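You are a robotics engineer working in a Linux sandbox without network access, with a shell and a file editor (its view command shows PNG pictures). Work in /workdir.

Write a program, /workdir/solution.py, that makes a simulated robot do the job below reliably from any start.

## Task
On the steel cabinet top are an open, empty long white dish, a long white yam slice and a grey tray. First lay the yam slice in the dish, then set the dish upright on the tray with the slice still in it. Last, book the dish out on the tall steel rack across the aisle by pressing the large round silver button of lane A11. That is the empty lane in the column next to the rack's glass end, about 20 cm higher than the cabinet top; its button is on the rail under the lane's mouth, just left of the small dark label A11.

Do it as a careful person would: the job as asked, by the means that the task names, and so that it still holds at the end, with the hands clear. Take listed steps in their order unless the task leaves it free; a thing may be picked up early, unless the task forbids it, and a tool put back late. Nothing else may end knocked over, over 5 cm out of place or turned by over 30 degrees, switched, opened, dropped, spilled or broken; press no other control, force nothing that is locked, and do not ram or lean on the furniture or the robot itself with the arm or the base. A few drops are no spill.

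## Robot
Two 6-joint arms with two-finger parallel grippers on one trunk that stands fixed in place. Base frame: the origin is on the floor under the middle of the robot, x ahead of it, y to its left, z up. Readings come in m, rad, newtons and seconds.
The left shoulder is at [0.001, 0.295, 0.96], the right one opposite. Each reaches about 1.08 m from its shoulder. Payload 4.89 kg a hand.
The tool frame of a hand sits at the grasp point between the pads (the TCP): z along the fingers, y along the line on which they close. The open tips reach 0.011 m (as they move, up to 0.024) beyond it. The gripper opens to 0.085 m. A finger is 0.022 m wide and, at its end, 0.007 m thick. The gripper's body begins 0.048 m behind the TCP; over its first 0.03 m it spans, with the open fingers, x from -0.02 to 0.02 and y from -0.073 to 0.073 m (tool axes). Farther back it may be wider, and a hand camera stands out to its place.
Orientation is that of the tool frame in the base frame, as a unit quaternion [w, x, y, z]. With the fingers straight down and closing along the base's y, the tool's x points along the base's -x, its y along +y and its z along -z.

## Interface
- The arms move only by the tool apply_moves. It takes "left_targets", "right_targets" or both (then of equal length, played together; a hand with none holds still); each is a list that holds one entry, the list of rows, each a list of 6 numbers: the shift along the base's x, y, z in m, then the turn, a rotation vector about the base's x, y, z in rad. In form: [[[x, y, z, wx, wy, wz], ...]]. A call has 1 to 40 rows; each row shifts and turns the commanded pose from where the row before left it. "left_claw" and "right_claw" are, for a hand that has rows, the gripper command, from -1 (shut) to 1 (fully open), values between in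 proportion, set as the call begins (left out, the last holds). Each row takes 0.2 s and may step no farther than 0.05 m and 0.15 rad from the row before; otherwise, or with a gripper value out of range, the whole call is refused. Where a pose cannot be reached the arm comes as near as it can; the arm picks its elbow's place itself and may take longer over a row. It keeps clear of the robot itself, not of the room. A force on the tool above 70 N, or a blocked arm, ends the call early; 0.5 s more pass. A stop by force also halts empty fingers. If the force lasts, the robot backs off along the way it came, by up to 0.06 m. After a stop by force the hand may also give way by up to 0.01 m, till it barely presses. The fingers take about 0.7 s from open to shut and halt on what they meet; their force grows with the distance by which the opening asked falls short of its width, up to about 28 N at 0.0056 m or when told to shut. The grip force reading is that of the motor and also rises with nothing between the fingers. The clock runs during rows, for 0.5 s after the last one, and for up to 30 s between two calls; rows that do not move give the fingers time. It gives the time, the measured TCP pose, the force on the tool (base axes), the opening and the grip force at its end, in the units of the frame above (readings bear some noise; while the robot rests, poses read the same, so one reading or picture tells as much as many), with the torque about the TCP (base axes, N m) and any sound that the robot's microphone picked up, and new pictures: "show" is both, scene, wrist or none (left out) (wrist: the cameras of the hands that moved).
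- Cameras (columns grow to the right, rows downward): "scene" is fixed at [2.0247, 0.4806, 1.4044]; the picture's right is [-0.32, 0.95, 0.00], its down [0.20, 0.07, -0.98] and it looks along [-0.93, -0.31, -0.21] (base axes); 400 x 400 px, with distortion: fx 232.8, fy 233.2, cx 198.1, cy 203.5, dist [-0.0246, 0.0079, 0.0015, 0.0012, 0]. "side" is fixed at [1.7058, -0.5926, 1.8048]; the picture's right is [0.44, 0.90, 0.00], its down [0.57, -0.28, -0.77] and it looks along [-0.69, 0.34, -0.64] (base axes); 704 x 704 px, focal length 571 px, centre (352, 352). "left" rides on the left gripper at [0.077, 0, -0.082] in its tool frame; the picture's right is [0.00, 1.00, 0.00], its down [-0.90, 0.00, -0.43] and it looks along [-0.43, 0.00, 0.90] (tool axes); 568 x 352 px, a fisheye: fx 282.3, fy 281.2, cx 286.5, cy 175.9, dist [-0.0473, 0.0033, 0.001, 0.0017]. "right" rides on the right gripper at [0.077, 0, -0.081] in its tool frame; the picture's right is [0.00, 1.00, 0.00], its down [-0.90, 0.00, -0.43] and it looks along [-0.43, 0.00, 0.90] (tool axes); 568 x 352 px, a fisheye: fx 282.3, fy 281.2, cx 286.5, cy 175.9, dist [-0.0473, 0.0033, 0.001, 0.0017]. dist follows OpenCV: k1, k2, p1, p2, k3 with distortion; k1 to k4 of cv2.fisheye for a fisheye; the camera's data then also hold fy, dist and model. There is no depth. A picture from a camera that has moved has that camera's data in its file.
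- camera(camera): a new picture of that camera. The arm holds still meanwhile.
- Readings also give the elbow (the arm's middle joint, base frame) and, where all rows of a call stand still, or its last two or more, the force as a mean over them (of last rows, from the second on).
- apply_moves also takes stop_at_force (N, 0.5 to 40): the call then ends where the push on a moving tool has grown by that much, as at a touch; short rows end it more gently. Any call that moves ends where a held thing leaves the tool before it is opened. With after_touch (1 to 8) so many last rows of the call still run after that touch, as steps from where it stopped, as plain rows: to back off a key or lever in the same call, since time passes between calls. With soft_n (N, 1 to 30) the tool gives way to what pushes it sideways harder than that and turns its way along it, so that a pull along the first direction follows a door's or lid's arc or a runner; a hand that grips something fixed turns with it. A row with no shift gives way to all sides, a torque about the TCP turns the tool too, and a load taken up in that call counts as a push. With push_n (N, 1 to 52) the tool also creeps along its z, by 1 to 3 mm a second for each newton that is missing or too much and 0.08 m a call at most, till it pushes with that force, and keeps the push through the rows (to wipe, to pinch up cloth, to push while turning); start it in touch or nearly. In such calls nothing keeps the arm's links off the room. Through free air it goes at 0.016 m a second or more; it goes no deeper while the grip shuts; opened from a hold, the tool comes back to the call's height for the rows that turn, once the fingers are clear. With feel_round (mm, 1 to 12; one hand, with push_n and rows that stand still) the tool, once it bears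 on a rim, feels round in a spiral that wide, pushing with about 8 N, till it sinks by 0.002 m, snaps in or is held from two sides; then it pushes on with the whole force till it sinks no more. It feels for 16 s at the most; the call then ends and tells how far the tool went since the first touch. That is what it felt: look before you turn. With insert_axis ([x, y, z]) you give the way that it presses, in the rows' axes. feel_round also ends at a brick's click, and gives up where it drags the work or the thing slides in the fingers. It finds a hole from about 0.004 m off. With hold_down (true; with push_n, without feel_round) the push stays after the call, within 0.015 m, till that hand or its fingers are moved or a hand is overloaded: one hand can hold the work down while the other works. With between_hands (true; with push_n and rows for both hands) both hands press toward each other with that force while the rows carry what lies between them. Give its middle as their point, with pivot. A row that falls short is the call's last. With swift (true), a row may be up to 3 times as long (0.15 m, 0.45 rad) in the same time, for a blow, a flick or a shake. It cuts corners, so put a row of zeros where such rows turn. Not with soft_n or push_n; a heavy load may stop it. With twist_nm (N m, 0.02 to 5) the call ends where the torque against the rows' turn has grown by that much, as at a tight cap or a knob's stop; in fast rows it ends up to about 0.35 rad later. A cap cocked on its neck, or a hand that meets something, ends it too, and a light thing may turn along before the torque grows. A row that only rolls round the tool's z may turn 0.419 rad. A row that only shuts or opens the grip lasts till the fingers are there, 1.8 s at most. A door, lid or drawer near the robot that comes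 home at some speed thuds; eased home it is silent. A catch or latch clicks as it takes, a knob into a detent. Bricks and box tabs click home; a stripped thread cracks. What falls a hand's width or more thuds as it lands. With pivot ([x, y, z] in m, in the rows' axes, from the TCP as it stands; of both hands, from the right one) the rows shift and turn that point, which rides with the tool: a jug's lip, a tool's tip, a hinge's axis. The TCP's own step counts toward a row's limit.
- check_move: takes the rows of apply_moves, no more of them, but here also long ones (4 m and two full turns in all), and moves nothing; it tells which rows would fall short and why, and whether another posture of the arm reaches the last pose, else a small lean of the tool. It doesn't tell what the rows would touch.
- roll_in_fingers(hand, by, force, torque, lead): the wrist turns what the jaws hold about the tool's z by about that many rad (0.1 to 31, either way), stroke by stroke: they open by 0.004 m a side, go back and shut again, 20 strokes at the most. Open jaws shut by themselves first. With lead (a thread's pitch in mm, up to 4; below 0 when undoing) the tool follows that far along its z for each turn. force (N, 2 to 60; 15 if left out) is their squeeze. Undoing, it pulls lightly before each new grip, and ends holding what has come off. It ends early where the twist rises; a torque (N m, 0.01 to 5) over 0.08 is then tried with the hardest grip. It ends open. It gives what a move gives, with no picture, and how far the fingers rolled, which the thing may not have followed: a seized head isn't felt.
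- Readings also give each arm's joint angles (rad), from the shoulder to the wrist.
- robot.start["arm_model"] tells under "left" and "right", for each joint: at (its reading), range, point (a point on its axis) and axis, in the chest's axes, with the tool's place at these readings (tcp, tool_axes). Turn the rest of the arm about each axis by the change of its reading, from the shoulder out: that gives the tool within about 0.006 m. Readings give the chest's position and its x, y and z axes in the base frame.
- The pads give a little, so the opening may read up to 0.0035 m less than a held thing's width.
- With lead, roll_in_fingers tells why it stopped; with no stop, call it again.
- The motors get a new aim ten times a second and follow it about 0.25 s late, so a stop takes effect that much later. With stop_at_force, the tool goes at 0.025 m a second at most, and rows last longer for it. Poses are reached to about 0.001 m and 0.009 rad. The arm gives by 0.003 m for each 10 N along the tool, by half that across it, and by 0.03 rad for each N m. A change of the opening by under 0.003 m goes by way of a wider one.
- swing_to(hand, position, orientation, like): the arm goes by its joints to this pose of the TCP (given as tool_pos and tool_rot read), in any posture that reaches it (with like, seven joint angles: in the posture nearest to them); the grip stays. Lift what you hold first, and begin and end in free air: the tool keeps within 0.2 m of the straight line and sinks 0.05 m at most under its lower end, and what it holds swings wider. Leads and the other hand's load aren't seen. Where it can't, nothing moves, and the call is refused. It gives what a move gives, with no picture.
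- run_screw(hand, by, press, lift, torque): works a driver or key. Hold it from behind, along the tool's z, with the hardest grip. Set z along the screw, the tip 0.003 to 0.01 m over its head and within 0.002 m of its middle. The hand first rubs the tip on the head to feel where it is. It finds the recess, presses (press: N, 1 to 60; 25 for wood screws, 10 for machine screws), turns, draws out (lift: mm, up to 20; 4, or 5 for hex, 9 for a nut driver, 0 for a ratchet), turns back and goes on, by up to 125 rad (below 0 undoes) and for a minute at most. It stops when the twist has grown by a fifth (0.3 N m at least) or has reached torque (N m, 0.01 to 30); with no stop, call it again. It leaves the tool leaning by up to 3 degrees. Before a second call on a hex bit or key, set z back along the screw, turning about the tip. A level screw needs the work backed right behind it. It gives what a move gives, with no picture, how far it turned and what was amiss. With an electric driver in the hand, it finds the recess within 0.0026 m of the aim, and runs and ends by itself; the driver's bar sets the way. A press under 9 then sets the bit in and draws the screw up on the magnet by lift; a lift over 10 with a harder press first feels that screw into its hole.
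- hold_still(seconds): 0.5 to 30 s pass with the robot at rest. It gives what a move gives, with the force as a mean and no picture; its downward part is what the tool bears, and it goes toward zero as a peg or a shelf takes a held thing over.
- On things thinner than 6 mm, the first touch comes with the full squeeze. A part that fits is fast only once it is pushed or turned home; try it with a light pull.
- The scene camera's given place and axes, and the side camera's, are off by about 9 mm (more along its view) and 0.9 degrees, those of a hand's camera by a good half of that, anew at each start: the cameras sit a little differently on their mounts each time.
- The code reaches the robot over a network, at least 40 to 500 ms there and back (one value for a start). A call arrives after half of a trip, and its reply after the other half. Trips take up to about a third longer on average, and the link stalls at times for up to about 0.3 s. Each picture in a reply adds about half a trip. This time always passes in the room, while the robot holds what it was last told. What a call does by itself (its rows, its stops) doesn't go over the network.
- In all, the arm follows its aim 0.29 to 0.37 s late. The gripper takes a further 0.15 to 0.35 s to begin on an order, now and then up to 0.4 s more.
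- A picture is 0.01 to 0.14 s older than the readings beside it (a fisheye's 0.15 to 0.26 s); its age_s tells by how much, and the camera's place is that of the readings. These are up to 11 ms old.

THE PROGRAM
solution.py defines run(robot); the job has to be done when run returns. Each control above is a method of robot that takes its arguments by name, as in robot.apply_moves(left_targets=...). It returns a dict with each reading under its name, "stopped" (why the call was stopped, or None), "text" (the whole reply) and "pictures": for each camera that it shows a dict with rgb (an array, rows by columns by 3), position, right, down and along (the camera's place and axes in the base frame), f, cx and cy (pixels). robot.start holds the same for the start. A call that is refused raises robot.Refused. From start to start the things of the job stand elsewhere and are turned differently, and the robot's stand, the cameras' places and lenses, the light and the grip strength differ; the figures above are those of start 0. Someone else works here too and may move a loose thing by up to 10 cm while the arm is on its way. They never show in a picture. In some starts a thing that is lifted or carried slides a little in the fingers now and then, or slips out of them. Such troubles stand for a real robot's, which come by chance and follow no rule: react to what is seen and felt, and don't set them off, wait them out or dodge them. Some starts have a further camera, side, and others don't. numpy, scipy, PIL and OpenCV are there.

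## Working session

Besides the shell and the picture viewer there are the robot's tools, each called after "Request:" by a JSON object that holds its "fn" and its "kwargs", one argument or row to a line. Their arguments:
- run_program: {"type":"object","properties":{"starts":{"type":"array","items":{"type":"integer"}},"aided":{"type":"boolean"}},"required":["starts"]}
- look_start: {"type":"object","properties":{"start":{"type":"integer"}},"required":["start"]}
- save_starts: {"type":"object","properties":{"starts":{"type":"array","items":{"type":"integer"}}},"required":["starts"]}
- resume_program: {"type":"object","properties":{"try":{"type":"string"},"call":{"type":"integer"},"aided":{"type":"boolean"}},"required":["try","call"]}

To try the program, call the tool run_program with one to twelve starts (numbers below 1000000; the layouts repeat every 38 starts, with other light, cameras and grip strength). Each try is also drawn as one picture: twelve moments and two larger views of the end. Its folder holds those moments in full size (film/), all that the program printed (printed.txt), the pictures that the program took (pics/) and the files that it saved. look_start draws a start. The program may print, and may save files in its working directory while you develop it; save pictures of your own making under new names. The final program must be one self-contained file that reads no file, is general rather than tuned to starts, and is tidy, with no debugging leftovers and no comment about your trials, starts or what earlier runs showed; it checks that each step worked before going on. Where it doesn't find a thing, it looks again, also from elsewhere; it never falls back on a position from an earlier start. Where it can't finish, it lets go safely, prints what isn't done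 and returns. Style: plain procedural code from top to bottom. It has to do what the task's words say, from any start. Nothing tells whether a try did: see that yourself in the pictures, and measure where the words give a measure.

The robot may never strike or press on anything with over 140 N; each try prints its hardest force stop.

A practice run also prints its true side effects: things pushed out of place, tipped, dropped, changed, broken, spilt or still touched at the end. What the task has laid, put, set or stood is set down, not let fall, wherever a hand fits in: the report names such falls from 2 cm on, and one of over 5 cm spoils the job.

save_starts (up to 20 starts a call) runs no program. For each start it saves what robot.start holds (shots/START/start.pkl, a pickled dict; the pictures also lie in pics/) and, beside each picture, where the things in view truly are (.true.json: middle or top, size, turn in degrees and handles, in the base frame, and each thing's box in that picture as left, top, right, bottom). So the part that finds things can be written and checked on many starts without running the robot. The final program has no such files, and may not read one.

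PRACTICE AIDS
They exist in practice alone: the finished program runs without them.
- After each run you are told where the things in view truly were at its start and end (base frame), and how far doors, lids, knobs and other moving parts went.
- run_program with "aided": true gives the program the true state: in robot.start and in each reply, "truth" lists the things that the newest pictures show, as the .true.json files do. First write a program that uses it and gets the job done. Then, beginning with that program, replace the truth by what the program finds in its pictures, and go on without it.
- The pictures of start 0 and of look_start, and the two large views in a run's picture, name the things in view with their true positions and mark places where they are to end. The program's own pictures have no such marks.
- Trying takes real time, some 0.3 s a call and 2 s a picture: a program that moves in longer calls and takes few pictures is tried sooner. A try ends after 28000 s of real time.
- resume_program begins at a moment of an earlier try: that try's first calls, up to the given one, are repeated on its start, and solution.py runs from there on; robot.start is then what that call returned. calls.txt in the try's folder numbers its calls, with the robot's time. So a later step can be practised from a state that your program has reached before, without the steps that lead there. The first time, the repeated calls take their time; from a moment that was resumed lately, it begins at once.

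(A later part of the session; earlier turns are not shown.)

Request:
{"fn": "run_program", "kwargs": {
  "starts": [760,765,769,772,774,776,780,784,785,789,790,793]
}}

```text
start 760: the program ran to its end; ended at 265 s after 143 calls; force stops 0; side effects: none; picture: runs/019_start760/film.png
truly, at the start (base frame, m): yam slice middle [0.75, -0.626, 0.952], turned 34.0 degrees; long dish middle [0.777, -0.305, 0.958], turned -81.0 degrees; service tray middle [1.088, -0.354, 0.95], turned -10.0 degrees
truly, at the end (base frame, m): yam slice middle [1.089, -0.353, 0.96], turned 169.0 degrees; long dish middle [1.088, -0.354, 0.962], turned -11.0 degrees; service tray middle [1.088, -0.354, 0.95], turned -10.0 degrees; lane a eleven button middle [0.605, 0.884, 1.149], slid to -0.0 (shut 0.0, open 0.004); lane a twelve button middle [0.605, 0.884, 1.254], slid to -0.0 (shut 0.0, open 0.004); lane a ten button middle [0.605, 0.884, 1.044], slid to -0.0 (shut 0.0, open 0.004); lane b eleven button middle [0.715, 0.884, 1.149], slid to -0.0 (shut 0.0, open 0.004); lane b ten button middle [0.715, 0.884, 1.044], slid to -0.0 (shut 0.0, open 0.004); lane a thirteen button middle [0.605, 0.884, 1.359], slid to -0.0 (shut 0.0, open 0.004); lane a nine button middle [0.605, 0.884, 0.939], slid to -0.0 (shut 0.0, open 0.004); lane c eleven button middle [0.825, 0.884, 1.149], slid to -0.0 (shut 0.0, open 0.004); lane b thirteen button middle [0.715, 0.884, 1.359], slid to -0.0 (shut 0.0, open 0.004); lane b nine button middle [0.715, 0.884, 0.939], slid to -0.0 (shut 0.0, open 0.004); lane c twelve button middle [0.825, 0.884, 1.254], slid to -0.0 (shut 0.0, open 0.004); lane c ten button middle [0.825, 0.884, 1.044], slid to -0.0 (shut 0.0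, open 0.004); dish lid middle [0.605, 1.048, 1.115], turned -90.0 degrees
truly, parts that move: top tool drawer unit drawer slides from 0 (shut) to 480 (open) mm: 0 at the start, 0 to 0 on the way, 0 at the end; lane a thirteen button slides from 0 (shut) to 4 (open) mm: -0 at the start, -0 to -0 on the way, -0 at the end; lane c eleven button slides from 0 (shut) to 4 (open) mm: -0 at the start, -0 to -0 on the way, -0 at the end; lane b nine button slides from 0 (shut) to 4 (open) mm: -0 at the start, -0 to -0 on the way, -0 at the end; lane b thirteen button slides from 0 (shut) to 4 (open) mm: -0 at the start, -0 to -0 on the way, -0 at the end; lane c ten button slides from 0 (shut) to 4 (open) mm: -0 at the start, -0 to -0 on the way, -0 at the end; lane c twelve button slides from 0 (shut) to 4 (open) mm: -0 at the start, -0 to -0 on the way, -0 at the end; lane c nine button slides from 0 (shut) to 4 (open) mm: -0 at the start, -0 to -0 on the way, -0 at the end
The dish does not show where it was seen.
Done: the slice is in the dish, the dish is on the tray and lane A11 is booked out.

start 765: the program ran to its end; ended at 269 s after 140 calls; force stops 0; side effects: none; picture: runs/019_start765/film.png
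truly, at the start (base frame, m): yam slice middle [0.653, -0.676, 0.952], turned -68.0 degrees; long dish middle [0.718, -0.31, 0.958], turned -58.0 degrees; service tray middle [1.072, -0.383, 0.95], turned -83.0 degrees; lane a eleven button middle [0.555, 0.884, 1.149], slid to -0.0 (shut 0.0, open 0.004)
truly, at the end (base frame, m): yam slice middle [1.056, -0.385, 0.96], turned -83.0 degrees; long dish middle [1.057, -0.386, 0.962], turned -83.0 degrees; service tray middle [1.072, -0.383, 0.95], turned -83.0 degrees; lane a eleven button middle [0.555, 0.884, 1.149], slid to -0.0 (shut 0.0, open 0.004); lane a ten button middle [0.555, 0.884, 1.044], slid to -0.0 (shut 0.0, open 0.004); lane a twelve button middle [0.555, 0.884, 1.254], slid to -0.0 (shut 0.0, open 0.004); lane b eleven button middle [0.665, 0.884, 1.149], slid to -0.0 (shut 0.0, open 0.004); lane b ten button middle [0.665, 0.884, 1.044], slid to -0.0 (shut 0.0, open 0.004); lane b twelve button middle [0.665, 0.884, 1.254], slid to -0.0 (shut 0.0, open 0.004); lane a nine button middle [0.555, 0.884, 0.939], slid to -0.0 (shut 0.0, open 0.004); lane a thirteen button middle [0.555, 0.884, 1.359], slid to -0.0 (shut 0.0, open 0.004); lane c eleven button middle [0.775, 0.884, 1.149], slid to -0.0 (shut 0.0, open 0.004); lane b nine button middle [0.665, 0.884, 0.939], slid to -0.0 (shut 0.0, open 0.004); lane b thirteen button middle [0.665, 0.884, 1.359], slid to -0.0 (shut 0.0, open 0.004); lane c ten button middle [0.775, 0.884, 1.044], slid to -0.0 (shut 0.0, open 0.004); lane c twelve button middle [0.775, 0.884, 1.254], slid to -0.0 (shut 0.0, open 0.004)
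truly, parts that move: lane a eleven button slides from 0 (shut) to 4 (open) mm: -0 at the start, -0 to 4 on the way, -0 at the end; top tool drawer unit drawer slides from 0 (shut) to 480 (open) mm: 0 at the start, 0 to 0 on the way, 0 at the end; lane a twelve button slides from 0 (shut) to 4 (open) mm: -0 at the start, -0 to -0 on the way, -0 at the end; lane b eleven button slides from 0 (shut) to 4 (open) mm: -0 at the start, -0 to -0 on the way, -0 at the end; lane a ten button slides from 0 (shut) to 4 (open) mm: -0 at the start, -0 to -0 on the way, -0 at the end; lane b twelve button slides from 0 (shut) to 4 (open) mm: -0 at the start, -0 to -0 on the way, -0 at the end; lane b ten button slides from 0 (shut) to 4 (open) mm: -0 at the start, -0 to -0 on the way, -0 at the end; lane a thirteen button slides from 0 (shut) to 4 (open) mm: -0 at the start, -0 to -0 on the way, -0 at the end
The slice has slipped out of the fingers.
Done: the slice is in the dish, the dish is on the tray and lane A11 is booked out.

start 769: the program ran to its end; ended at 246 s after 121 calls; force stops 0; side effects: none; picture: runs/019_start769/film.png
truly, at the start (base frame, m): yam slice middle [0.65, -0.601, 0.952], turned 60.0 degrees; long dish middle [0.716, -0.274, 0.958], turned 57.0 degrees; service tray middle [1.038, -0.601, 0.95], turned 98.0 degrees
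truly, at the end (base frame, m): yam slice middle [1.036, -0.601, 0.96], turned 98.0 degrees; long dish middle [1.034, -0.6, 0.962], turned 98.0 degrees; service tray middle [1.038, -0.601, 0.95], turned 98.0 degrees; lane a eleven button middle [0.555, 0.884, 1.149], slid to -0.0 (shut 0.0, open 0.004); lane a twelve button middle [0.555, 0.884, 1.254], slid to -0.0 (shut 0.0, open 0.004); lane a ten button middle [0.555, 0.884, 1.044], slid to -0.0 (shut 0.0, open 0.004); lane b eleven button middle [0.665, 0.884, 1.149], slid to -0.0 (shut 0.0, open 0.004); lane b twelve button middle [0.665, 0.884, 1.254], slid to -0.0 (shut 0.0, open 0.004); lane b ten button middle [0.665, 0.884, 1.044], slid to -0.0 (shut 0.0, open 0.004); lane a thirteen button middle [0.555, 0.884, 1.359], slid to -0.0 (shut 0.0, open 0.004); lane a nine button middle [0.555, 0.884, 0.939], slid to -0.0 (shut 0.0, open 0.004); lane c eleven button middle [0.775, 0.884, 1.149], slid to -0.0 (shut 0.0, open 0.004); lane b thirteen button middle [0.665, 0.884, 1.359], slid to -0.0 (shut 0.0, open 0.004); lane b nine button middle [0.665, 0.884, 0.939], slid to -0.0 (shut 0.0, open 0.004); dish lid middle [0.555, 1.048, 1.115], turned -90.0 degrees; lane c twelve button middle [0.775, 0.884, 1.254], slid to -0.0 (shut 0.0, open 0.004)
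truly, parts that move: lane a eleven button slides from 0 (shut) to 4 (open) mm: -0 at the start, -0 to 4 on the way, -0 at the end; lane a twelve button slides from 0 (shut) to 4 (open) mm: -0 at the start, -0 to -0 on the way, -0 at the end; lane b twelve button slides from 0 (shut) to 4 (open) mm: -0 at the start, -0 to -0 on the way, -0 at the end; lane a thirteen button slides from 0 (shut) to 4 (open) mm: -0 at the start, -0 to -0 on the way, -0 at the end; lane b thirteen button slides from 0 (shut) to 4 (open) mm: -0 at the start, -0 to -0 on the way, -0 at the end; lane c eleven button slides from 0 (shut) to 4 (open) mm: -0 at the start, -0 to -0 on the way, -0 at the end; lane c twelve button slides from 0 (shut) to 4 (open) mm: -0 at the start, -0 to -0 on the way, -0 at the end; lane c ten button slides from 0 (shut) to 4 (open) mm: -0 at the start, -0 to -0 on the way, -0 at the end
Done: the slice is in the dish, the dish is on the tray and lane A11 is booked out.

start 772: the program ran to its end; ended at 214 s after 118 calls; force stops 0; side effects: none; picture: runs/019_start772/film.png
truly, at the start (base frame, m): yam slice middle [0.805, -0.702, 0.952], turned 77.0 degrees; long dish middle [0.735, -0.406, 0.958], turned -124.0 degrees; service tray middle [1.085, -0.356, 0.95], turned -85.0 degrees; lane a eleven button middle [0.555, 0.834, 1.149], slid to -0.0 (shut 0.0, open 0.004)
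truly, at the end (base frame, m): yam slice middle [1.054, -0.359, 0.96], turned 94.0 degrees; long dish middle [1.054, -0.358, 0.962], turned -85.0 degrees; service tray middle [1.085, -0.356, 0.95], turned -85.0 degrees; lane a eleven button middle [0.555, 0.834, 1.149], slid to -0.0 (shut 0.0, open 0.004); lane a ten button middle [0.555, 0.834, 1.044], slid to -0.0 (shut 0.0, open 0.004); lane a twelve button middle [0.555, 0.834, 1.254], slid to -0.0 (shut 0.0, open 0.004); lane b eleven button middle [0.665, 0.834, 1.149], slid to -0.0 (shut 0.0, open 0.004); lane b ten button middle [0.665, 0.834, 1.044], slid to -0.0 (shut 0.0, open 0.004); lane b twelve button middle [0.665, 0.834, 1.254], slid to -0.0 (shut 0.0, open 0.004); lane a nine button middle [0.555, 0.834, 0.939], slid to -0.0 (shut 0.0, open 0.004); lane a thirteen button middle [0.555, 0.834, 1.359], slid to -0.0 (shut 0.0, open 0.004); lane c eleven button middle [0.775, 0.834, 1.149], slid to -0.0 (shut 0.0, open 0.004); lane b nine button middle [0.665, 0.834, 0.939], slid to -0.0 (shut 0.0, open 0.004); lane b thirteen button middle [0.665, 0.834, 1.359], slid to -0.0 (shut 0.0, open 0.004); lane c ten button middle [0.775, 0.834, 1.044], slid to -0.0 (shut 0.0, open 0.004); dish lid middle [0.555, 0.998, 1.115], turned -90.0 degrees
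truly, parts that move: lane a eleven button slides from 0 (shut) to 4 (open) mm: -0 at the start, -0 to 4 on the way, -0 at the end; top tool drawer unit drawer slides from 0 (shut) to 480 (open) mm: 0 at the start, 0 to 0 on the way, 0 at the end; lane a ten button slides from 0 (shut) to 4 (open) mm: -0 at the start, -0 to -0 on the way, -0 at the end; lane a twelve button slides from 0 (shut) to 4 (open) mm: -0 at the start, -0 to -0 on the way, -0 at the end; lane b eleven button slides from 0 (shut) to 4 (open) mm: -0 at the start, -0 to -0 on the way, -0 at the end; lane b ten button slides from 0 (shut) to 4 (open) mm: -0 at the start, -0 to -0 on the way, -0 at the end; lane b twelve button slides from 0 (shut) to 4 (open) mm: -0 at the start, -0 to -0 on the way, -0 at the end; lane a nine button slides from 0 (shut) to 4 (open) mm: -0 at the start, -0 to -0 on the way, -0 at the end
Done: the slice is in the dish, the dish is on the tray and lane A11 is booked out.

start 774: the program ran to its end; ended at 266 s after 149 calls; force stops 0; side effects: none; picture: runs/019_start774/film.png
truly, at the start (base frame, m): yam slice middle [0.7, -0.975, 0.952], turned -147.0 degrees; long dish middle [0.747, -0.462, 0.958], turned -79.0 degrees; service tray middle [1.045, -0.48, 0.95], turned 103.0 degrees; lane a eleven button middle [0.555, 0.784, 1.149], slid to -0.0 (shut 0.0, open 0.004)
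truly, at the end (base frame, m): yam slice middle [1.045, -0.478, 0.96], turned -79.0 degrees; long dish middle [1.044, -0.479, 0.962], turned -77.0 degrees; service tray middle [1.045, -0.48, 0.95], turned 103.0 degrees; lane a eleven button middle [0.555, 0.784, 1.149], slid to -0.0 (shut 0.0, open 0.004); lane a ten button middle [0.555, 0.784, 1.044], slid to -0.0 (shut 0.0, open 0.004); lane a twelve button middle [0.555, 0.784, 1.254], slid to -0.0 (shut 0.0, open 0.004); lane b eleven button middle [0.665, 0.784, 1.149], slid to -0.0 (shut 0.0, open 0.004); lane b ten button middle [0.665, 0.784, 1.044], slid to -0.0 (shut 0.0, open 0.004); lane b twelve button middle [0.665, 0.784, 1.254], slid to -0.0 (shut 0.0, open 0.004); lane a nine button middle [0.555, 0.784, 0.939], slid to -0.0 (shut 0.0, open 0.004); lane a thirteen button middle [0.555, 0.784, 1.359], slid to -0.0 (shut 0.0, open 0.004); lane c eleven button middle [0.775, 0.784, 1.149], slid to -0.0 (shut 0.0, open 0.004); lane b nine button middle [0.665, 0.784, 0.939], slid to -0.0 (shut 0.0, open 0.004); lane b thirteen button middle [0.665, 0.784, 1.359], slid to -0.0 (shut 0.0, open 0.004); dish lid middle [0.555, 0.948, 1.115], turned -90.0 degrees; lane c ten button middle [0.775, 0.784, 1.044], slid to -0.0 (shut 0.0, open 0.004)
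truly, parts that move: lane a eleven button slides from 0 (shut) to 4 (open) mm: -0 at the start, -0 to 4 on the way, -0 at the end; top tool drawer unit drawer slides from 0 (shut) to 480 (open) mm: 0 at the start, 0 to 0 on the way, 0 at the end; second tool drawer unit drawer slides from 0 (shut) to 480 (open) mm: 0 at the start, 0 to 0 on the way, 0 at the end; lane a thirteen button slides from 0 (shut) to 4 (open) mm: -0 at the start, -0 to -0 on the way, -0 at the end; lane a twelve button slides from 0 (shut) to 4 (open) mm: -0 at the start, -0 to -0 on the way, -0 at the end; lane b eleven button slides from 0 (shut) to 4 (open) mm: -0 at the start, -0 to -0 on the way, -0 at the end; lane b twelve button slides from 0 (shut) to 4 (open) mm: -0 at the start, -0 to -0 on the way, -0 at the end; lane b ten button slides from 0 (shut) to 4 (open) mm: -0 at the start, -0 to -0 on the way, -0 at the end
The slice does not show where it was seen.
The dish has slipped out of the fingers.
Done: the slice is in the dish, the dish is on the tray and lane A11 is booked out.

start 776: the program ran to its end; ended at 230 s after 123 calls; force stops 0; side effects: none; picture: runs/019_start776/film.png
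truly, at the start (base frame, m): yam slice middle [0.681, -0.843, 0.952], turned -158.0 degrees; long dish middle [0.682, -0.291, 0.958], turned -158.0 degrees; service tray middle [1.065, -0.392, 0.95], turned 104.0 degrees; lane a eleven button middle [0.555, 0.834, 1.149], slid to -0.0 (shut 0.0, open 0.004)
truly, at the end (base frame, m): yam slice middle [1.051, -0.395, 0.96], turned -76.0 degrees; long dish middle [1.05, -0.396, 0.962], turned -76.0 degrees; service tray middle [1.065, -0.392, 0.95], turned 104.0 degrees; lane a eleven button middle [0.555, 0.834, 1.149], slid to -0.0 (shut 0.0, open 0.004); lane a twelve button middle [0.555, 0.834, 1.254], slid to -0.0 (shut 0.0, open 0.004); lane a ten button middle [0.555, 0.834, 1.044], slid to -0.0 (shut 0.0, open 0.004); lane b eleven button middle [0.665, 0.834, 1.149], slid to -0.0 (shut 0.0, open 0.004); lane b twelve button middle [0.665, 0.834, 1.254], slid to -0.0 (shut 0.0, open 0.004); lane b ten button middle [0.665, 0.834, 1.044], slid to -0.0 (shut 0.0, open 0.004); lane a thirteen button middle [0.555, 0.834, 1.359], slid to -0.0 (shut 0.0, open 0.004); lane a nine button middle [0.555, 0.834, 0.939], slid to -0.0 (shut 0.0, open 0.004); lane c eleven button middle [0.775, 0.834, 1.149], slid to -0.0 (shut 0.0, open 0.004); lane b thirteen button middle [0.665, 0.834, 1.359], slid to -0.0 (shut 0.0, open 0.004); lane b nine button middle [0.665, 0.834, 0.939], slid to -0.0 (shut 0.0, open 0.004); lane c twelve button middle [0.775, 0.834, 1.254], slid to -0.0 (shut 0.0, open 0.004); lane c ten button middle [0.775, 0.834, 1.044], slid to -0.0 (shut 0.0, open 0.004)
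truly, parts that move: lane a eleven button slides from 0 (shut) to 4 (open) mm: -0 at the start, -0 to 4 on the way, -0 at the end; top tool drawer unit drawer slides from 0 (shut) to 480 (open) mm: 0 at the start, 0 to 0 on the way, 0 at the end; second tool drawer unit drawer slides from 0 (shut) to 480 (open) mm: 0 at the start, 0 to 0 on the way, 0 at the end; lane a ten button slides from 0 (shut) to 4 (open) mm: -0 at the start, -0 to -0 on the way, -0 at the end; lane a twelve button slides from 0 (shut) to 4 (open) mm: -0 at the start, -0 to -0 on the way, -0 at the end; lane b eleven button slides from 0 (shut) to 4 (open) mm: -0 at the start, -0 to -0 on the way, -0 at the end; lane b ten button slides from 0 (shut) to 4 (open) mm: -0 at the start, -0 to -0 on the way, -0 at the end; lane b twelve button slides from 0 (shut) to 4 (open) mm: -0 at the start, -0 to -0 on the way, -0 at the end
Done: the slice is in the dish, the dish is on the tray and lane A11 is booked out.

start 780: the program ran to its end; ended at 232 s after 119 calls; force stops 0; side effects: none; picture: runs/019_start780/film.png
truly, at the start (base frame, m): yam slice middle [0.736, -0.841, 0.952], turned 75.0 degrees; long dish middle [0.726, -0.446, 0.958], turned -142.0 degrees; service tray middle [1.108, -0.377, 0.95], turned -92.0 degrees; lane a eleven button middle [0.605, 0.784, 1.149], slid to -0.0 (shut 0.0, open 0.004)
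truly, at the end (base frame, m): yam slice middle [1.046, -0.377, 0.96], turned 90.0 degrees; long dish middle [1.045, -0.378, 0.962], turned -90.0 degrees; service tray middle [1.108, -0.377, 0.95], turned -91.0 degrees; lane a eleven button middle [0.605, 0.784, 1.149], slid to -0.0 (shut 0.0, open 0.004); lane a ten button middle [0.605, 0.784, 1.044], slid to -0.0 (shut 0.0, open 0.004); lane a twelve button middle [0.605, 0.784, 1.254], slid to -0.0 (shut 0.0, open 0.004); lane b eleven button middle [0.715, 0.784, 1.149], slid to -0.0 (shut 0.0, open 0.004); lane b ten button middle [0.715, 0.784, 1.044], slid to -0.0 (shut 0.0, open 0.004); lane b twelve button middle [0.715, 0.784, 1.254], slid to -0.0 (shut 0.0, open 0.004); lane a nine button middle [0.605, 0.784, 0.939], slid to -0.0 (shut 0.0, open 0.004); lane a thirteen button middle [0.605, 0.784, 1.359], slid to -0.0 (shut 0.0, open 0.004); lane c eleven button middle [0.825, 0.784, 1.149], slid to -0.0 (shut 0.0, open 0.004); lane b nine button middle [0.715, 0.784, 0.939], slid to -0.0 (shut 0.0, open 0.004); lane b thirteen button middle [0.715, 0.784, 1.359], slid to -0.0 (shut 0.0, open 0.004); dish lid middle [0.605, 0.948, 1.115], turned -90.0 degrees; lane c ten button middle [0.825, 0.784, 1.044], slid to -0.0 (shut 0.0, open 0.004)
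truly, parts that move: lane a eleven button slides from 0 (shut) to 4 (open) mm: -0 at the start, -0 to 4 on the way, -0 at the end; top tool drawer unit drawer slides from 0 (shut) to 480 (open) mm: 0 at the start, 0 to 0 on the way, 0 at the end; second tool drawer unit drawer slides from 0 (shut) to 480 (open) mm: 0 at the start, 0 to 0 on the way, 0 at the end; lane a twelve button slides from 0 (shut) to 4 (open) mm: -0 at the start, -0 to -0 on the way, -0 at the end; lane a ten button slides from 0 (shut) to 4 (open) mm: -0 at the start, -0 to -0 on the way, -0 at the end; lane b eleven button slides from 0 (shut) to 4 (open) mm: -0 at the start, -0 to -0 on the way, -0 at the end; lane b twelve button slides from 0 (shut) to 4 (open) mm: -0 at the start, -0 to -0 on the way, -0 at the end; lane a thirteen button slides from 0 (shut) to 4 (open) mm: -0 at the start, -0 to -0 on the way, -0 at the end
Done: the slice is in the dish, the dish is on the tray and lane A11 is booked out.

start 784: the program ran to its end; ended at 237 s after 123 calls; force stops 0; side effects: none; picture: runs/019_start784/film.png
truly, at the start (base frame, m): yam slice middle [0.693, -0.817, 0.952], turned 152.0 degrees; long dish middle [0.783, -0.431, 0.958], turned 91.0 degrees; service tray middle [1.087, -0.598, 0.95], turned -5.0 degrees; lane a eleven button middle [0.605, 0.834, 1.149], slid to -0.0 (shut 0.0, open 0.004)
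truly, at the end (base frame, m): yam slice middle [1.084, -0.599, 0.96], turned -175.0 degrees; long dish middle [1.085, -0.597, 0.962], turned 5.0 degrees; service tray middle [1.087, -0.598, 0.95], turned -5.0 degrees; lane a eleven button middle [0.605, 0.834, 1.149], slid to -0.0 (shut 0.0, open 0.004); lane a ten button middle [0.605, 0.834, 1.044], slid to -0.0 (shut 0.0, open 0.004); lane a twelve button middle [0.605, 0.834, 1.254], slid to -0.0 (shut 0.0, open 0.004); lane b eleven button middle [0.715, 0.834, 1.149], slid to -0.0 (shut 0.0, open 0.004); lane b ten button middle [0.715, 0.834, 1.044], slid to -0.0 (shut 0.0, open 0.004); lane b twelve button middle [0.715, 0.834, 1.254], slid to -0.0 (shut 0.0, open 0.004); lane a nine button middle [0.605, 0.834, 0.939], slid to -0.0 (shut 0.0, open 0.004); lane a thirteen button middle [0.605, 0.834, 1.359], slid to -0.0 (shut 0.0, open 0.004); lane c eleven button middle [0.825, 0.834, 1.149], slid to -0.0 (shut 0.0, open 0.004); lane b nine button middle [0.715, 0.834, 0.939], slid to -0.0 (shut 0.0, open 0.004); lane b thirteen button middle [0.715, 0.834, 1.359], slid to -0.0 (shut 0.0, open 0.004); dish lid middle [0.605, 0.998, 1.115], turned -90.0 degrees; lane c ten button middle [0.825, 0.834, 1.044], slid to -0.0 (shut 0.0, open 0.004)
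truly, parts that move: lane a eleven button slides from 0 (shut) to 4 (open) mm: -0 at the start, -0 to 4 on the way, -0 at the end; top tool drawer unit drawer slides from 0 (shut) to 480 (open) mm: 0 at the start, 0 to 0 on the way, 0 at the end; second tool drawer unit drawer slides from 0 (shut) to 480 (open) mm: 0 at the start, 0 to 0 on the way, 0 at the end; lane a ten button slides from 0 (shut) to 4 (open) mm: -0 at the start, -0 to -0 on the way, -0 at the end; lane b eleven button slides from 0 (shut) to 4 (open) mm: -0 at the start, -0 to -0 on the way, -0 at the end; lane a twelve button slides from 0 (shut) to 4 (open) mm: -0 at the start, -0 to -0 on the way, -0 at the end; lane b ten button slides from 0 (shut) to 4 (open) mm: -0 at the start, -0 to -0 on the way, -0 at the end; lane b twelve button slides from 0 (shut) to 4 (open) mm: -0 at the start, -0 to -0 on the way, -0 at the end
Done: the slice is in the dish, the dish is on the tray and lane A11 is booked out.

start 785: the program ran to its end; ended at 225 s after 119 calls; force stops 0; side effects: none; picture: runs/019_start785/film.png
truly, at the start (base frame, m): yam slice middle [0.707, -0.863, 0.952], turned -86.0 degrees; long dish middle [0.748, -0.384, 0.958], turned 89.0 degrees; service tray middle [1.079, -0.555, 0.95], turned -43.0 degrees; lane a eleven button middle [0.605, 0.784, 1.149], slid to -0.0 (shut 0.0, open 0.004)
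truly, at the end (base frame, m): yam slice middle [1.081, -0.553, 0.96], turned 137.0 degrees; long dish middle [1.08, -0.556, 0.962], turned -42.0 degrees; service tray middle [1.079, -0.555, 0.95], turned -43.0 degrees; lane a eleven button middle [0.605, 0.784, 1.149], slid to -0.0 (shut 0.0, open 0.004); lane a ten button middle [0.605, 0.784, 1.044], slid to -0.0 (shut 0.0, open 0.004); lane a twelve button middle [0.605, 0.784, 1.254], slid to -0.0 (shut 0.0, open 0.004); lane b eleven button middle [0.715, 0.784, 1.149], slid to -0.0 (shut 0.0, open 0.004); lane b ten button middle [0.715, 0.784, 1.044], slid to -0.0 (shut 0.0, open 0.004); lane b twelve button middle [0.715, 0.784, 1.254], slid to -0.0 (shut 0.0, open 0.004); lane a nine button middle [0.605, 0.784, 0.939], slid to -0.0 (shut 0.0, open 0.004); lane a thirteen button middle [0.605, 0.784, 1.359], slid to -0.0 (shut 0.0, open 0.004); lane c eleven button middle [0.825, 0.784, 1.149], slid to -0.0 (shut 0.0, open 0.004); lane b nine button middle [0.715, 0.784, 0.939], slid to -0.0 (shut 0.0, open 0.004); lane b thirteen button middle [0.715, 0.784, 1.359], slid to -0.0 (shut 0.0, open 0.004); dish lid middle [0.605, 0.948, 1.115], turned -90.0 degrees; lane c ten button middle [0.825, 0.784, 1.044], slid to -0.0 (shut 0.0, open 0.004)
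truly, parts that move: lane a eleven button slides from 0 (shut) to 4 (open) mm: -0 at the start, -0 to 4 on the way, -0 at the end; top tool drawer unit drawer slides from 0 (shut) to 480 (open) mm: 0 at the start, 0 to 0 on the way, 0 at the end; second tool drawer unit drawer slides from 0 (shut) to 480 (open) mm: 0 at the start, 0 to 0 on the way, 0 at the end; lane a twelve button slides from 0 (shut) to 4 (open) mm: -0 at the start, -0 to -0 on the way, -0 at the end; lane b eleven button slides from 0 (shut) to 4 (open) mm: -0 at the start, -0 to -0 on the way, -0 at the end; lane b twelve button slides from 0 (shut) to 4 (open) mm: -0 at the start, -0 to -0 on the way, -0 at the end; lane a thirteen button slides from 0 (shut) to 4 (open) mm: -0 at the start, -0 to -0 on the way, -0 at the end; lane b ten button slides from 0 (shut) to 4 (open) mm: -0 at the start, -0 to -0 on the way, -0 at the end
Done: the slice is in the dish, the dish is on the tray and lane A11 is booked out.

start 789: the program ran to its end; ended at 292 s after 151 calls; force stops 0; side effects: none; picture: runs/019_start789/film.png
truly, at the start (base frame, m): yam slice middle [0.866, -0.76, 0.952], turned -30.0 degrees; long dish middle [0.686, -0.247, 0.958], turned -144.0 degrees; service tray middle [1.048, -0.288, 0.95], turned 175.0 degrees; lane a eleven button middle [0.555, 0.834, 1.149], slid to -0.0 (shut 0.0, open 0.004)
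truly, at the end (base frame, m): yam slice middle [1.048, -0.291, 0.96], turned -7.0 degrees; long dish middle [1.052, -0.291, 0.962], turned 175.0 degrees; service tray middle [1.048, -0.288, 0.95], turned 175.0 degrees; lane a eleven button middle [0.555, 0.834, 1.149], slid to -0.0 (shut 0.0, open 0.004); lane a ten button middle [0.555, 0.834, 1.044], slid to -0.0 (shut 0.0, open 0.004); lane a twelve button middle [0.555, 0.834, 1.254], slid to -0.0 (shut 0.0, open 0.004); lane b eleven button middle [0.665, 0.834, 1.149], slid to -0.0 (shut 0.0, open 0.004); lane b ten button middle [0.665, 0.834, 1.044], slid to -0.0 (shut 0.0, open 0.004); lane b twelve button middle [0.665, 0.834, 1.254], slid to -0.0 (shut 0.0, open 0.004); lane a nine button middle [0.555, 0.834, 0.939], slid to -0.0 (shut 0.0, open 0.004); lane a thirteen button middle [0.555, 0.834, 1.359], slid to -0.0 (shut 0.0, open 0.004); lane c eleven button middle [0.775, 0.834, 1.149], slid to -0.0 (shut 0.0, open 0.004); lane b nine button middle [0.665, 0.834, 0.939], slid to -0.0 (shut 0.0, open 0.004); lane b thirteen button middle [0.665, 0.834, 1.359], slid to -0.0 (shut 0.0, open 0.004); lane c ten button middle [0.775, 0.834, 1.044], slid to -0.0 (shut 0.0, open 0.004); dish lid middle [0.555, 0.998, 1.115], turned -90.0 degrees
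truly, parts that move: lane a eleven button slides from 0 (shut) to 4 (open) mm: -0 at the start, -0 to 4 on the way, -0 at the end; top tool drawer unit drawer slides from 0 (shut) to 480 (open) mm: 0 at the start, 0 to 0 on the way, 0 at the end; second tool drawer unit drawer slides from 0 (shut) to 480 (open) mm: 0 at the start, 0 to 0 on the way, 0 at the end; lane b eleven button slides from 0 (shut) to 4 (open) mm: -0 at the start, -0 to -0 on the way, -0 at the end; lane a twelve button slides from 0 (shut) to 4 (open) mm: -0 at the start, -0 to -0 on the way, -0 at the end; lane b twelve button slides from 0 (shut) to 4 (open) mm: -0 at the start, -0 to -0 on the way, -0 at the end; lane c eleven button slides from 0 (shut) to 4 (open) mm: -0 at the start, -0 to -0 on the way, -0 at the end; lane a thirteen button slides from 0 (shut) to 4 (open) mm: -0 at the start, -0 to -0 on the way, -0 at the end
The fingers got no grip on the slice.
Done: the slice is in the dish, the dish is on the tray and lane A11 is booked out.

start 790: the program ran to its end; ended at 271 s after 129 calls; force stops 0; side effects: none; picture: runs/019_start790/film.png
truly, at the start (base frame, m): yam slice middle [0.617, -0.697, 0.952], turned -79.0 degrees; long dish middle [0.653, -0.406, 0.958], turned 73.0 degrees; service tray middle [1.046, -0.598, 0.95], turned -119.0 degrees; lane a eleven button middle [0.555, 0.834, 1.149], slid to -0.0 (shut 0.0, open 0.004)
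truly, at the end (base frame, m): yam slice middle [1.046, -0.599, 0.96], turned -120.0 degrees; long dish middle [1.046, -0.598, 0.962], turned 60.0 degrees; service tray middle [1.046, -0.598, 0.95], turned -119.0 degrees; lane a eleven button middle [0.555, 0.834, 1.149], slid to -0.0 (shut 0.0, open 0.004); lane a twelve button middle [0.555, 0.834, 1.254], slid to -0.0 (shut 0.0, open 0.004); lane a ten button middle [0.555, 0.834, 1.044], slid to -0.0 (shut 0.0, open 0.004); lane b eleven button middle [0.665, 0.834, 1.149], slid to -0.0 (shut 0.0, open 0.004); lane b twelve button middle [0.665, 0.834, 1.254], slid to -0.0 (shut 0.0, open 0.004); lane b ten button middle [0.665, 0.834, 1.044], slid to -0.0 (shut 0.0, open 0.004); lane a thirteen button middle [0.555, 0.834, 1.359], slid to -0.0 (shut 0.0, open 0.004); lane a nine button middle [0.555, 0.834, 0.939], slid to -0.0 (shut 0.0, open 0.004); lane c eleven button middle [0.775, 0.834, 1.149], slid to -0.0 (shut 0.0, open 0.004); lane b thirteen button middle [0.665, 0.834, 1.359], slid to -0.0 (shut 0.0, open 0.004); lane b nine button middle [0.665, 0.834, 0.939], slid to -0.0 (shut 0.0, open 0.004); dish lid middle [0.555, 0.998, 1.115], turned -90.0 degrees; lane c twelve button middle [0.775, 0.834, 1.254], slid to -0.0 (shut 0.0, open 0.004)
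truly, parts that move: lane a eleven button slides from 0 (shut) to 4 (open) mm: -0 at the start, -0 to 4 on the way, -0 at the end; top tool drawer unit drawer slides from 0 (shut) to 480 (open) mm: 0 at the start, 0 to 0 on the way, 0 at the end; second tool drawer unit drawer slides from 0 (shut) to 480 (open) mm: 0 at the start, 0 to 0 on the way, 0 at the end; lane a twelve button slides from 0 (shut) to 4 (open) mm: -0 at the start, -0 to -0 on the way, -0 at the end; lane b eleven button slides from 0 (shut) to 4 (open) mm: -0 at the start, -0 to -0 on the way, -0 at the end; lane b twelve button slides from 0 (shut) to 4 (open) mm: -0 at the start, -0 to -0 on the way, -0 at the end; lane a thirteen button slides from 0 (shut) to 4 (open) mm: -0 at the start, -0 to -0 on the way, -0 at the end; lane b thirteen button slides from 0 (shut) to 4 (open) mm: -0 at the start, -0 to -0 on the way, -0 at the end
The slice does not show where it was seen.
Done: the slice is in the dish, the dish is on the tray and lane A11 is booked out.

start 793: the program ran to its end; ended at 286 s after 130 calls; force stops 0; side effects: none; picture: runs/019_start793/film.png
truly, at the start (base frame, m): yam slice middle [0.732, -0.891, 0.952], turned -132.0 degrees; long dish middle [0.746, -0.378, 0.958], turned 82.0 degrees; service tray middle [1.04, -0.655, 0.95], turned 66.0 degrees
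truly, at the end (base frame, m): yam slice middle [1.025, -0.649, 0.96], turned -115.0 degrees; long dish middle [1.025, -0.649, 0.962], turned 65.0 degrees; service tray middle [1.04, -0.655, 0.95], turned 66.0 degrees; lane a eleven button middle [0.555, 0.784, 1.149], slid to -0.0 (shut 0.0, open 0.004); lane a ten button middle [0.555, 0.784, 1.044], slid to -0.0 (shut 0.0, open 0.004); lane a twelve button middle [0.555, 0.784, 1.254], slid to -0.0 (shut 0.0, open 0.004); lane b eleven button middle [0.665, 0.784, 1.149], slid to -0.0 (shut 0.0, open 0.004); lane b ten button middle [0.665, 0.784, 1.044], slid to -0.0 (shut 0.0, open 0.004); lane b twelve button middle [0.665, 0.784, 1.254], slid to -0.0 (shut 0.0, open 0.004); lane a nine button middle [0.555, 0.784, 0.939], slid to -0.0 (shut 0.0, open 0.004); lane a thirteen button middle [0.555, 0.784, 1.359], slid to -0.0 (shut 0.0, open 0.004); lane c eleven button middle [0.775, 0.784, 1.149], slid to -0.0 (shut 0.0, open 0.004); lane b nine button middle [0.665, 0.784, 0.939], slid to -0.0 (shut 0.0, open 0.004); lane b thirteen button middle [0.665, 0.784, 1.359], slid to -0.0 (shut 0.0, open 0.004); lane c ten button middle [0.775, 0.784, 1.044], slid to -0.0 (shut 0.0, open 0.004); lane c twelve button middle [0.775, 0.784, 1.254], slid to -0.0 (shut 0.0, open 0.004)
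truly, parts that move: top tool drawer unit drawer slides from 0 (shut) to 480 (open) mm: 0 at the start, 0 to 0 on the way, 0 at the end; second tool drawer unit drawer slides from 0 (shut) to 480 (open) mm: 0 at the start, 0 to 0 on the way, 0 at the end; lane a thirteen button slides from 0 (shut) to 4 (open) mm: -0 at the start, -0 to -0 on the way, -0 at the end; lane a eleven button slides from 0 (shut) to 4 (open) mm: -0 at the start, -0 to 4 on the way, -0 at the end; lane a twelve button slides from 0 (shut) to 4 (open) mm: -0 at the start, -0 to -0 on the way, -0 at the end; lane b eleven button slides from 0 (shut) to 4 (open) mm: -0 at the start, -0 to -0 on the way, -0 at the end; lane b twelve button slides from 0 (shut) to 4 (open) mm: -0 at the start, -0 to -0 on the way, -0 at the end; lane b thirteen button slides from 0 (shut) to 4 (open) mm: -0 at the start, -0 to -0 on the way, -0 at the end
The tray does not show where it was seen.
Done: the slice is in the dish, the dish is on the tray and lane A11 is booked out.
```

```bash
cd /workdir && md5sum solution.py && wc -l solution.py && ls runs | tail -15 && ls runs/019_start760 && cat runs/019_start760/printed.txt && tail -15 runs/019_start760/calls.txt
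```

```text
6397908baeb5e40311bc1e23639127cb  solution.py
1044 solution.py
018_start399
018_start400
018_start401
019_start760
019_start765
019_start769
019_start772
019_start774
019_start776
019_start780
019_start784
019_start785
019_start789
019_start790
019_start793
calls.txt
film
film.png
pics
printed.txt
solution.py
The dish does not show where it was seen.
Done: the slice is in the dish, the dish is on the tray and lane A11 is booked out.
129 241.4 s apply_moves
130 243.0 s apply_moves
131 244.6 s apply_moves
132 246.2 s apply_moves
133 247.8 s apply_moves
134 249.4 s apply_moves
135 251.0 s apply_moves
136 252.6 s apply_moves
137 254.3 s apply_moves
138 255.9 s apply_moves
139 257.6 s apply_moves
140 259.2 s apply_moves
141 260.8 s apply_moves
142 262.4 s apply_moves
143 265.0 s apply_moves
```

View /workdir/runs/019_start760/film.png

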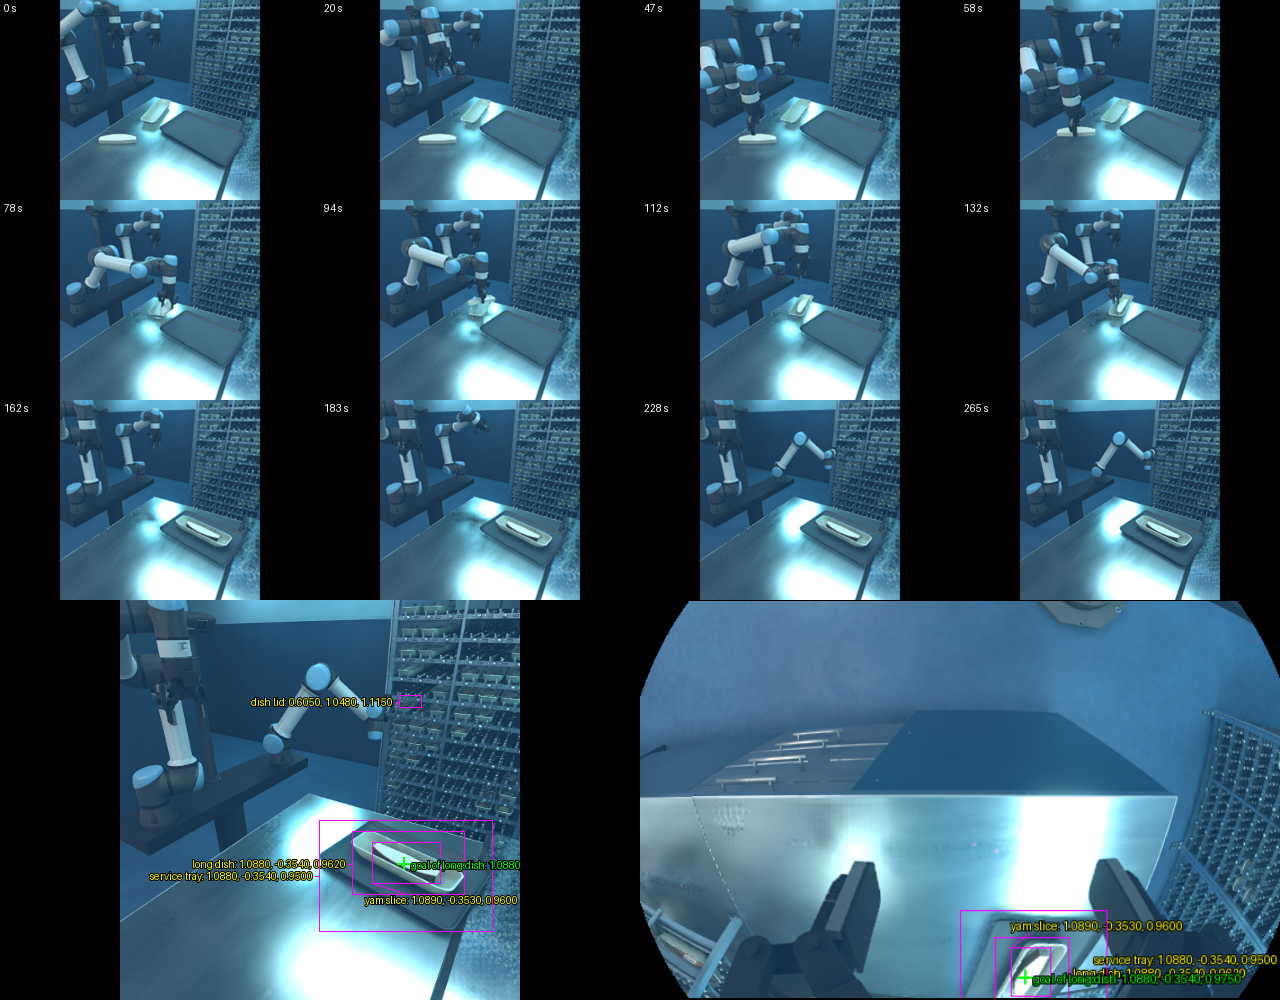

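```bash
cd /workdir && ls runs/019_start760/pics | tail -20; sed -n 95,143p runs/019_start760/calls.txt
```

```text
106_right.json
106_right.png
118_right.json
118_right.png
121_right.json
121_right.png
127_left.json
127_left.png
131_left.json
131_left.png
134_left.json
134_left.png
137_left.json
137_left.png
142_left.json
142_left.png
145_left.json
145_left.png
148_left.json
148_left.png
95 167.0 s apply_moves
96 168.2 s check_move
97 169.5 s apply_moves
98 170.7 s apply_moves
99 171.4 s check_move
100 175.0 s apply_moves
101 175.1 s check_move
102 177.9 s apply_moves
103 179.1 s apply_moves
104 179.3 s check_move
105 182.5 s apply_moves
106 183.7 s apply_moves
107 183.8 s check_move
108 185.6 s apply_moves
109 186.8 s apply_moves
110 187.0 s check_move
111 190.2 s apply_moves
112 191.4 s apply_moves
113 194.6 s check_move
114 215.9 s apply_moves
115 217.1 s apply_moves
116 218.0 s check_move
117 222.6 s apply_moves
118 223.8 s apply_moves
119 224.0 s check_move
120 226.8 s apply_moves
121 228.0 s apply_moves
122 230.2 s apply_moves
123 230.3 s check_move
124 233.5 s apply_moves
125 234.9 s apply_moves
126 236.6 s apply_moves
127 238.2 s apply_moves
128 239.8 s apply_moves
129 241.4 s apply_moves
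130 243.0 s apply_moves
131 244.6 s apply_moves
132 246.2 s apply_moves
133 247.8 s apply_moves
134 249.4 s apply_moves
135 251.0 s apply_moves
136 252.6 s apply_moves
137 254.3 s apply_moves
138 255.9 s apply_moves
139 257.6 s apply_moves
140 259.2 s apply_moves
141 260.8 s apply_moves
142 262.4 s apply_moves
143 265.0 s apply_moves
```

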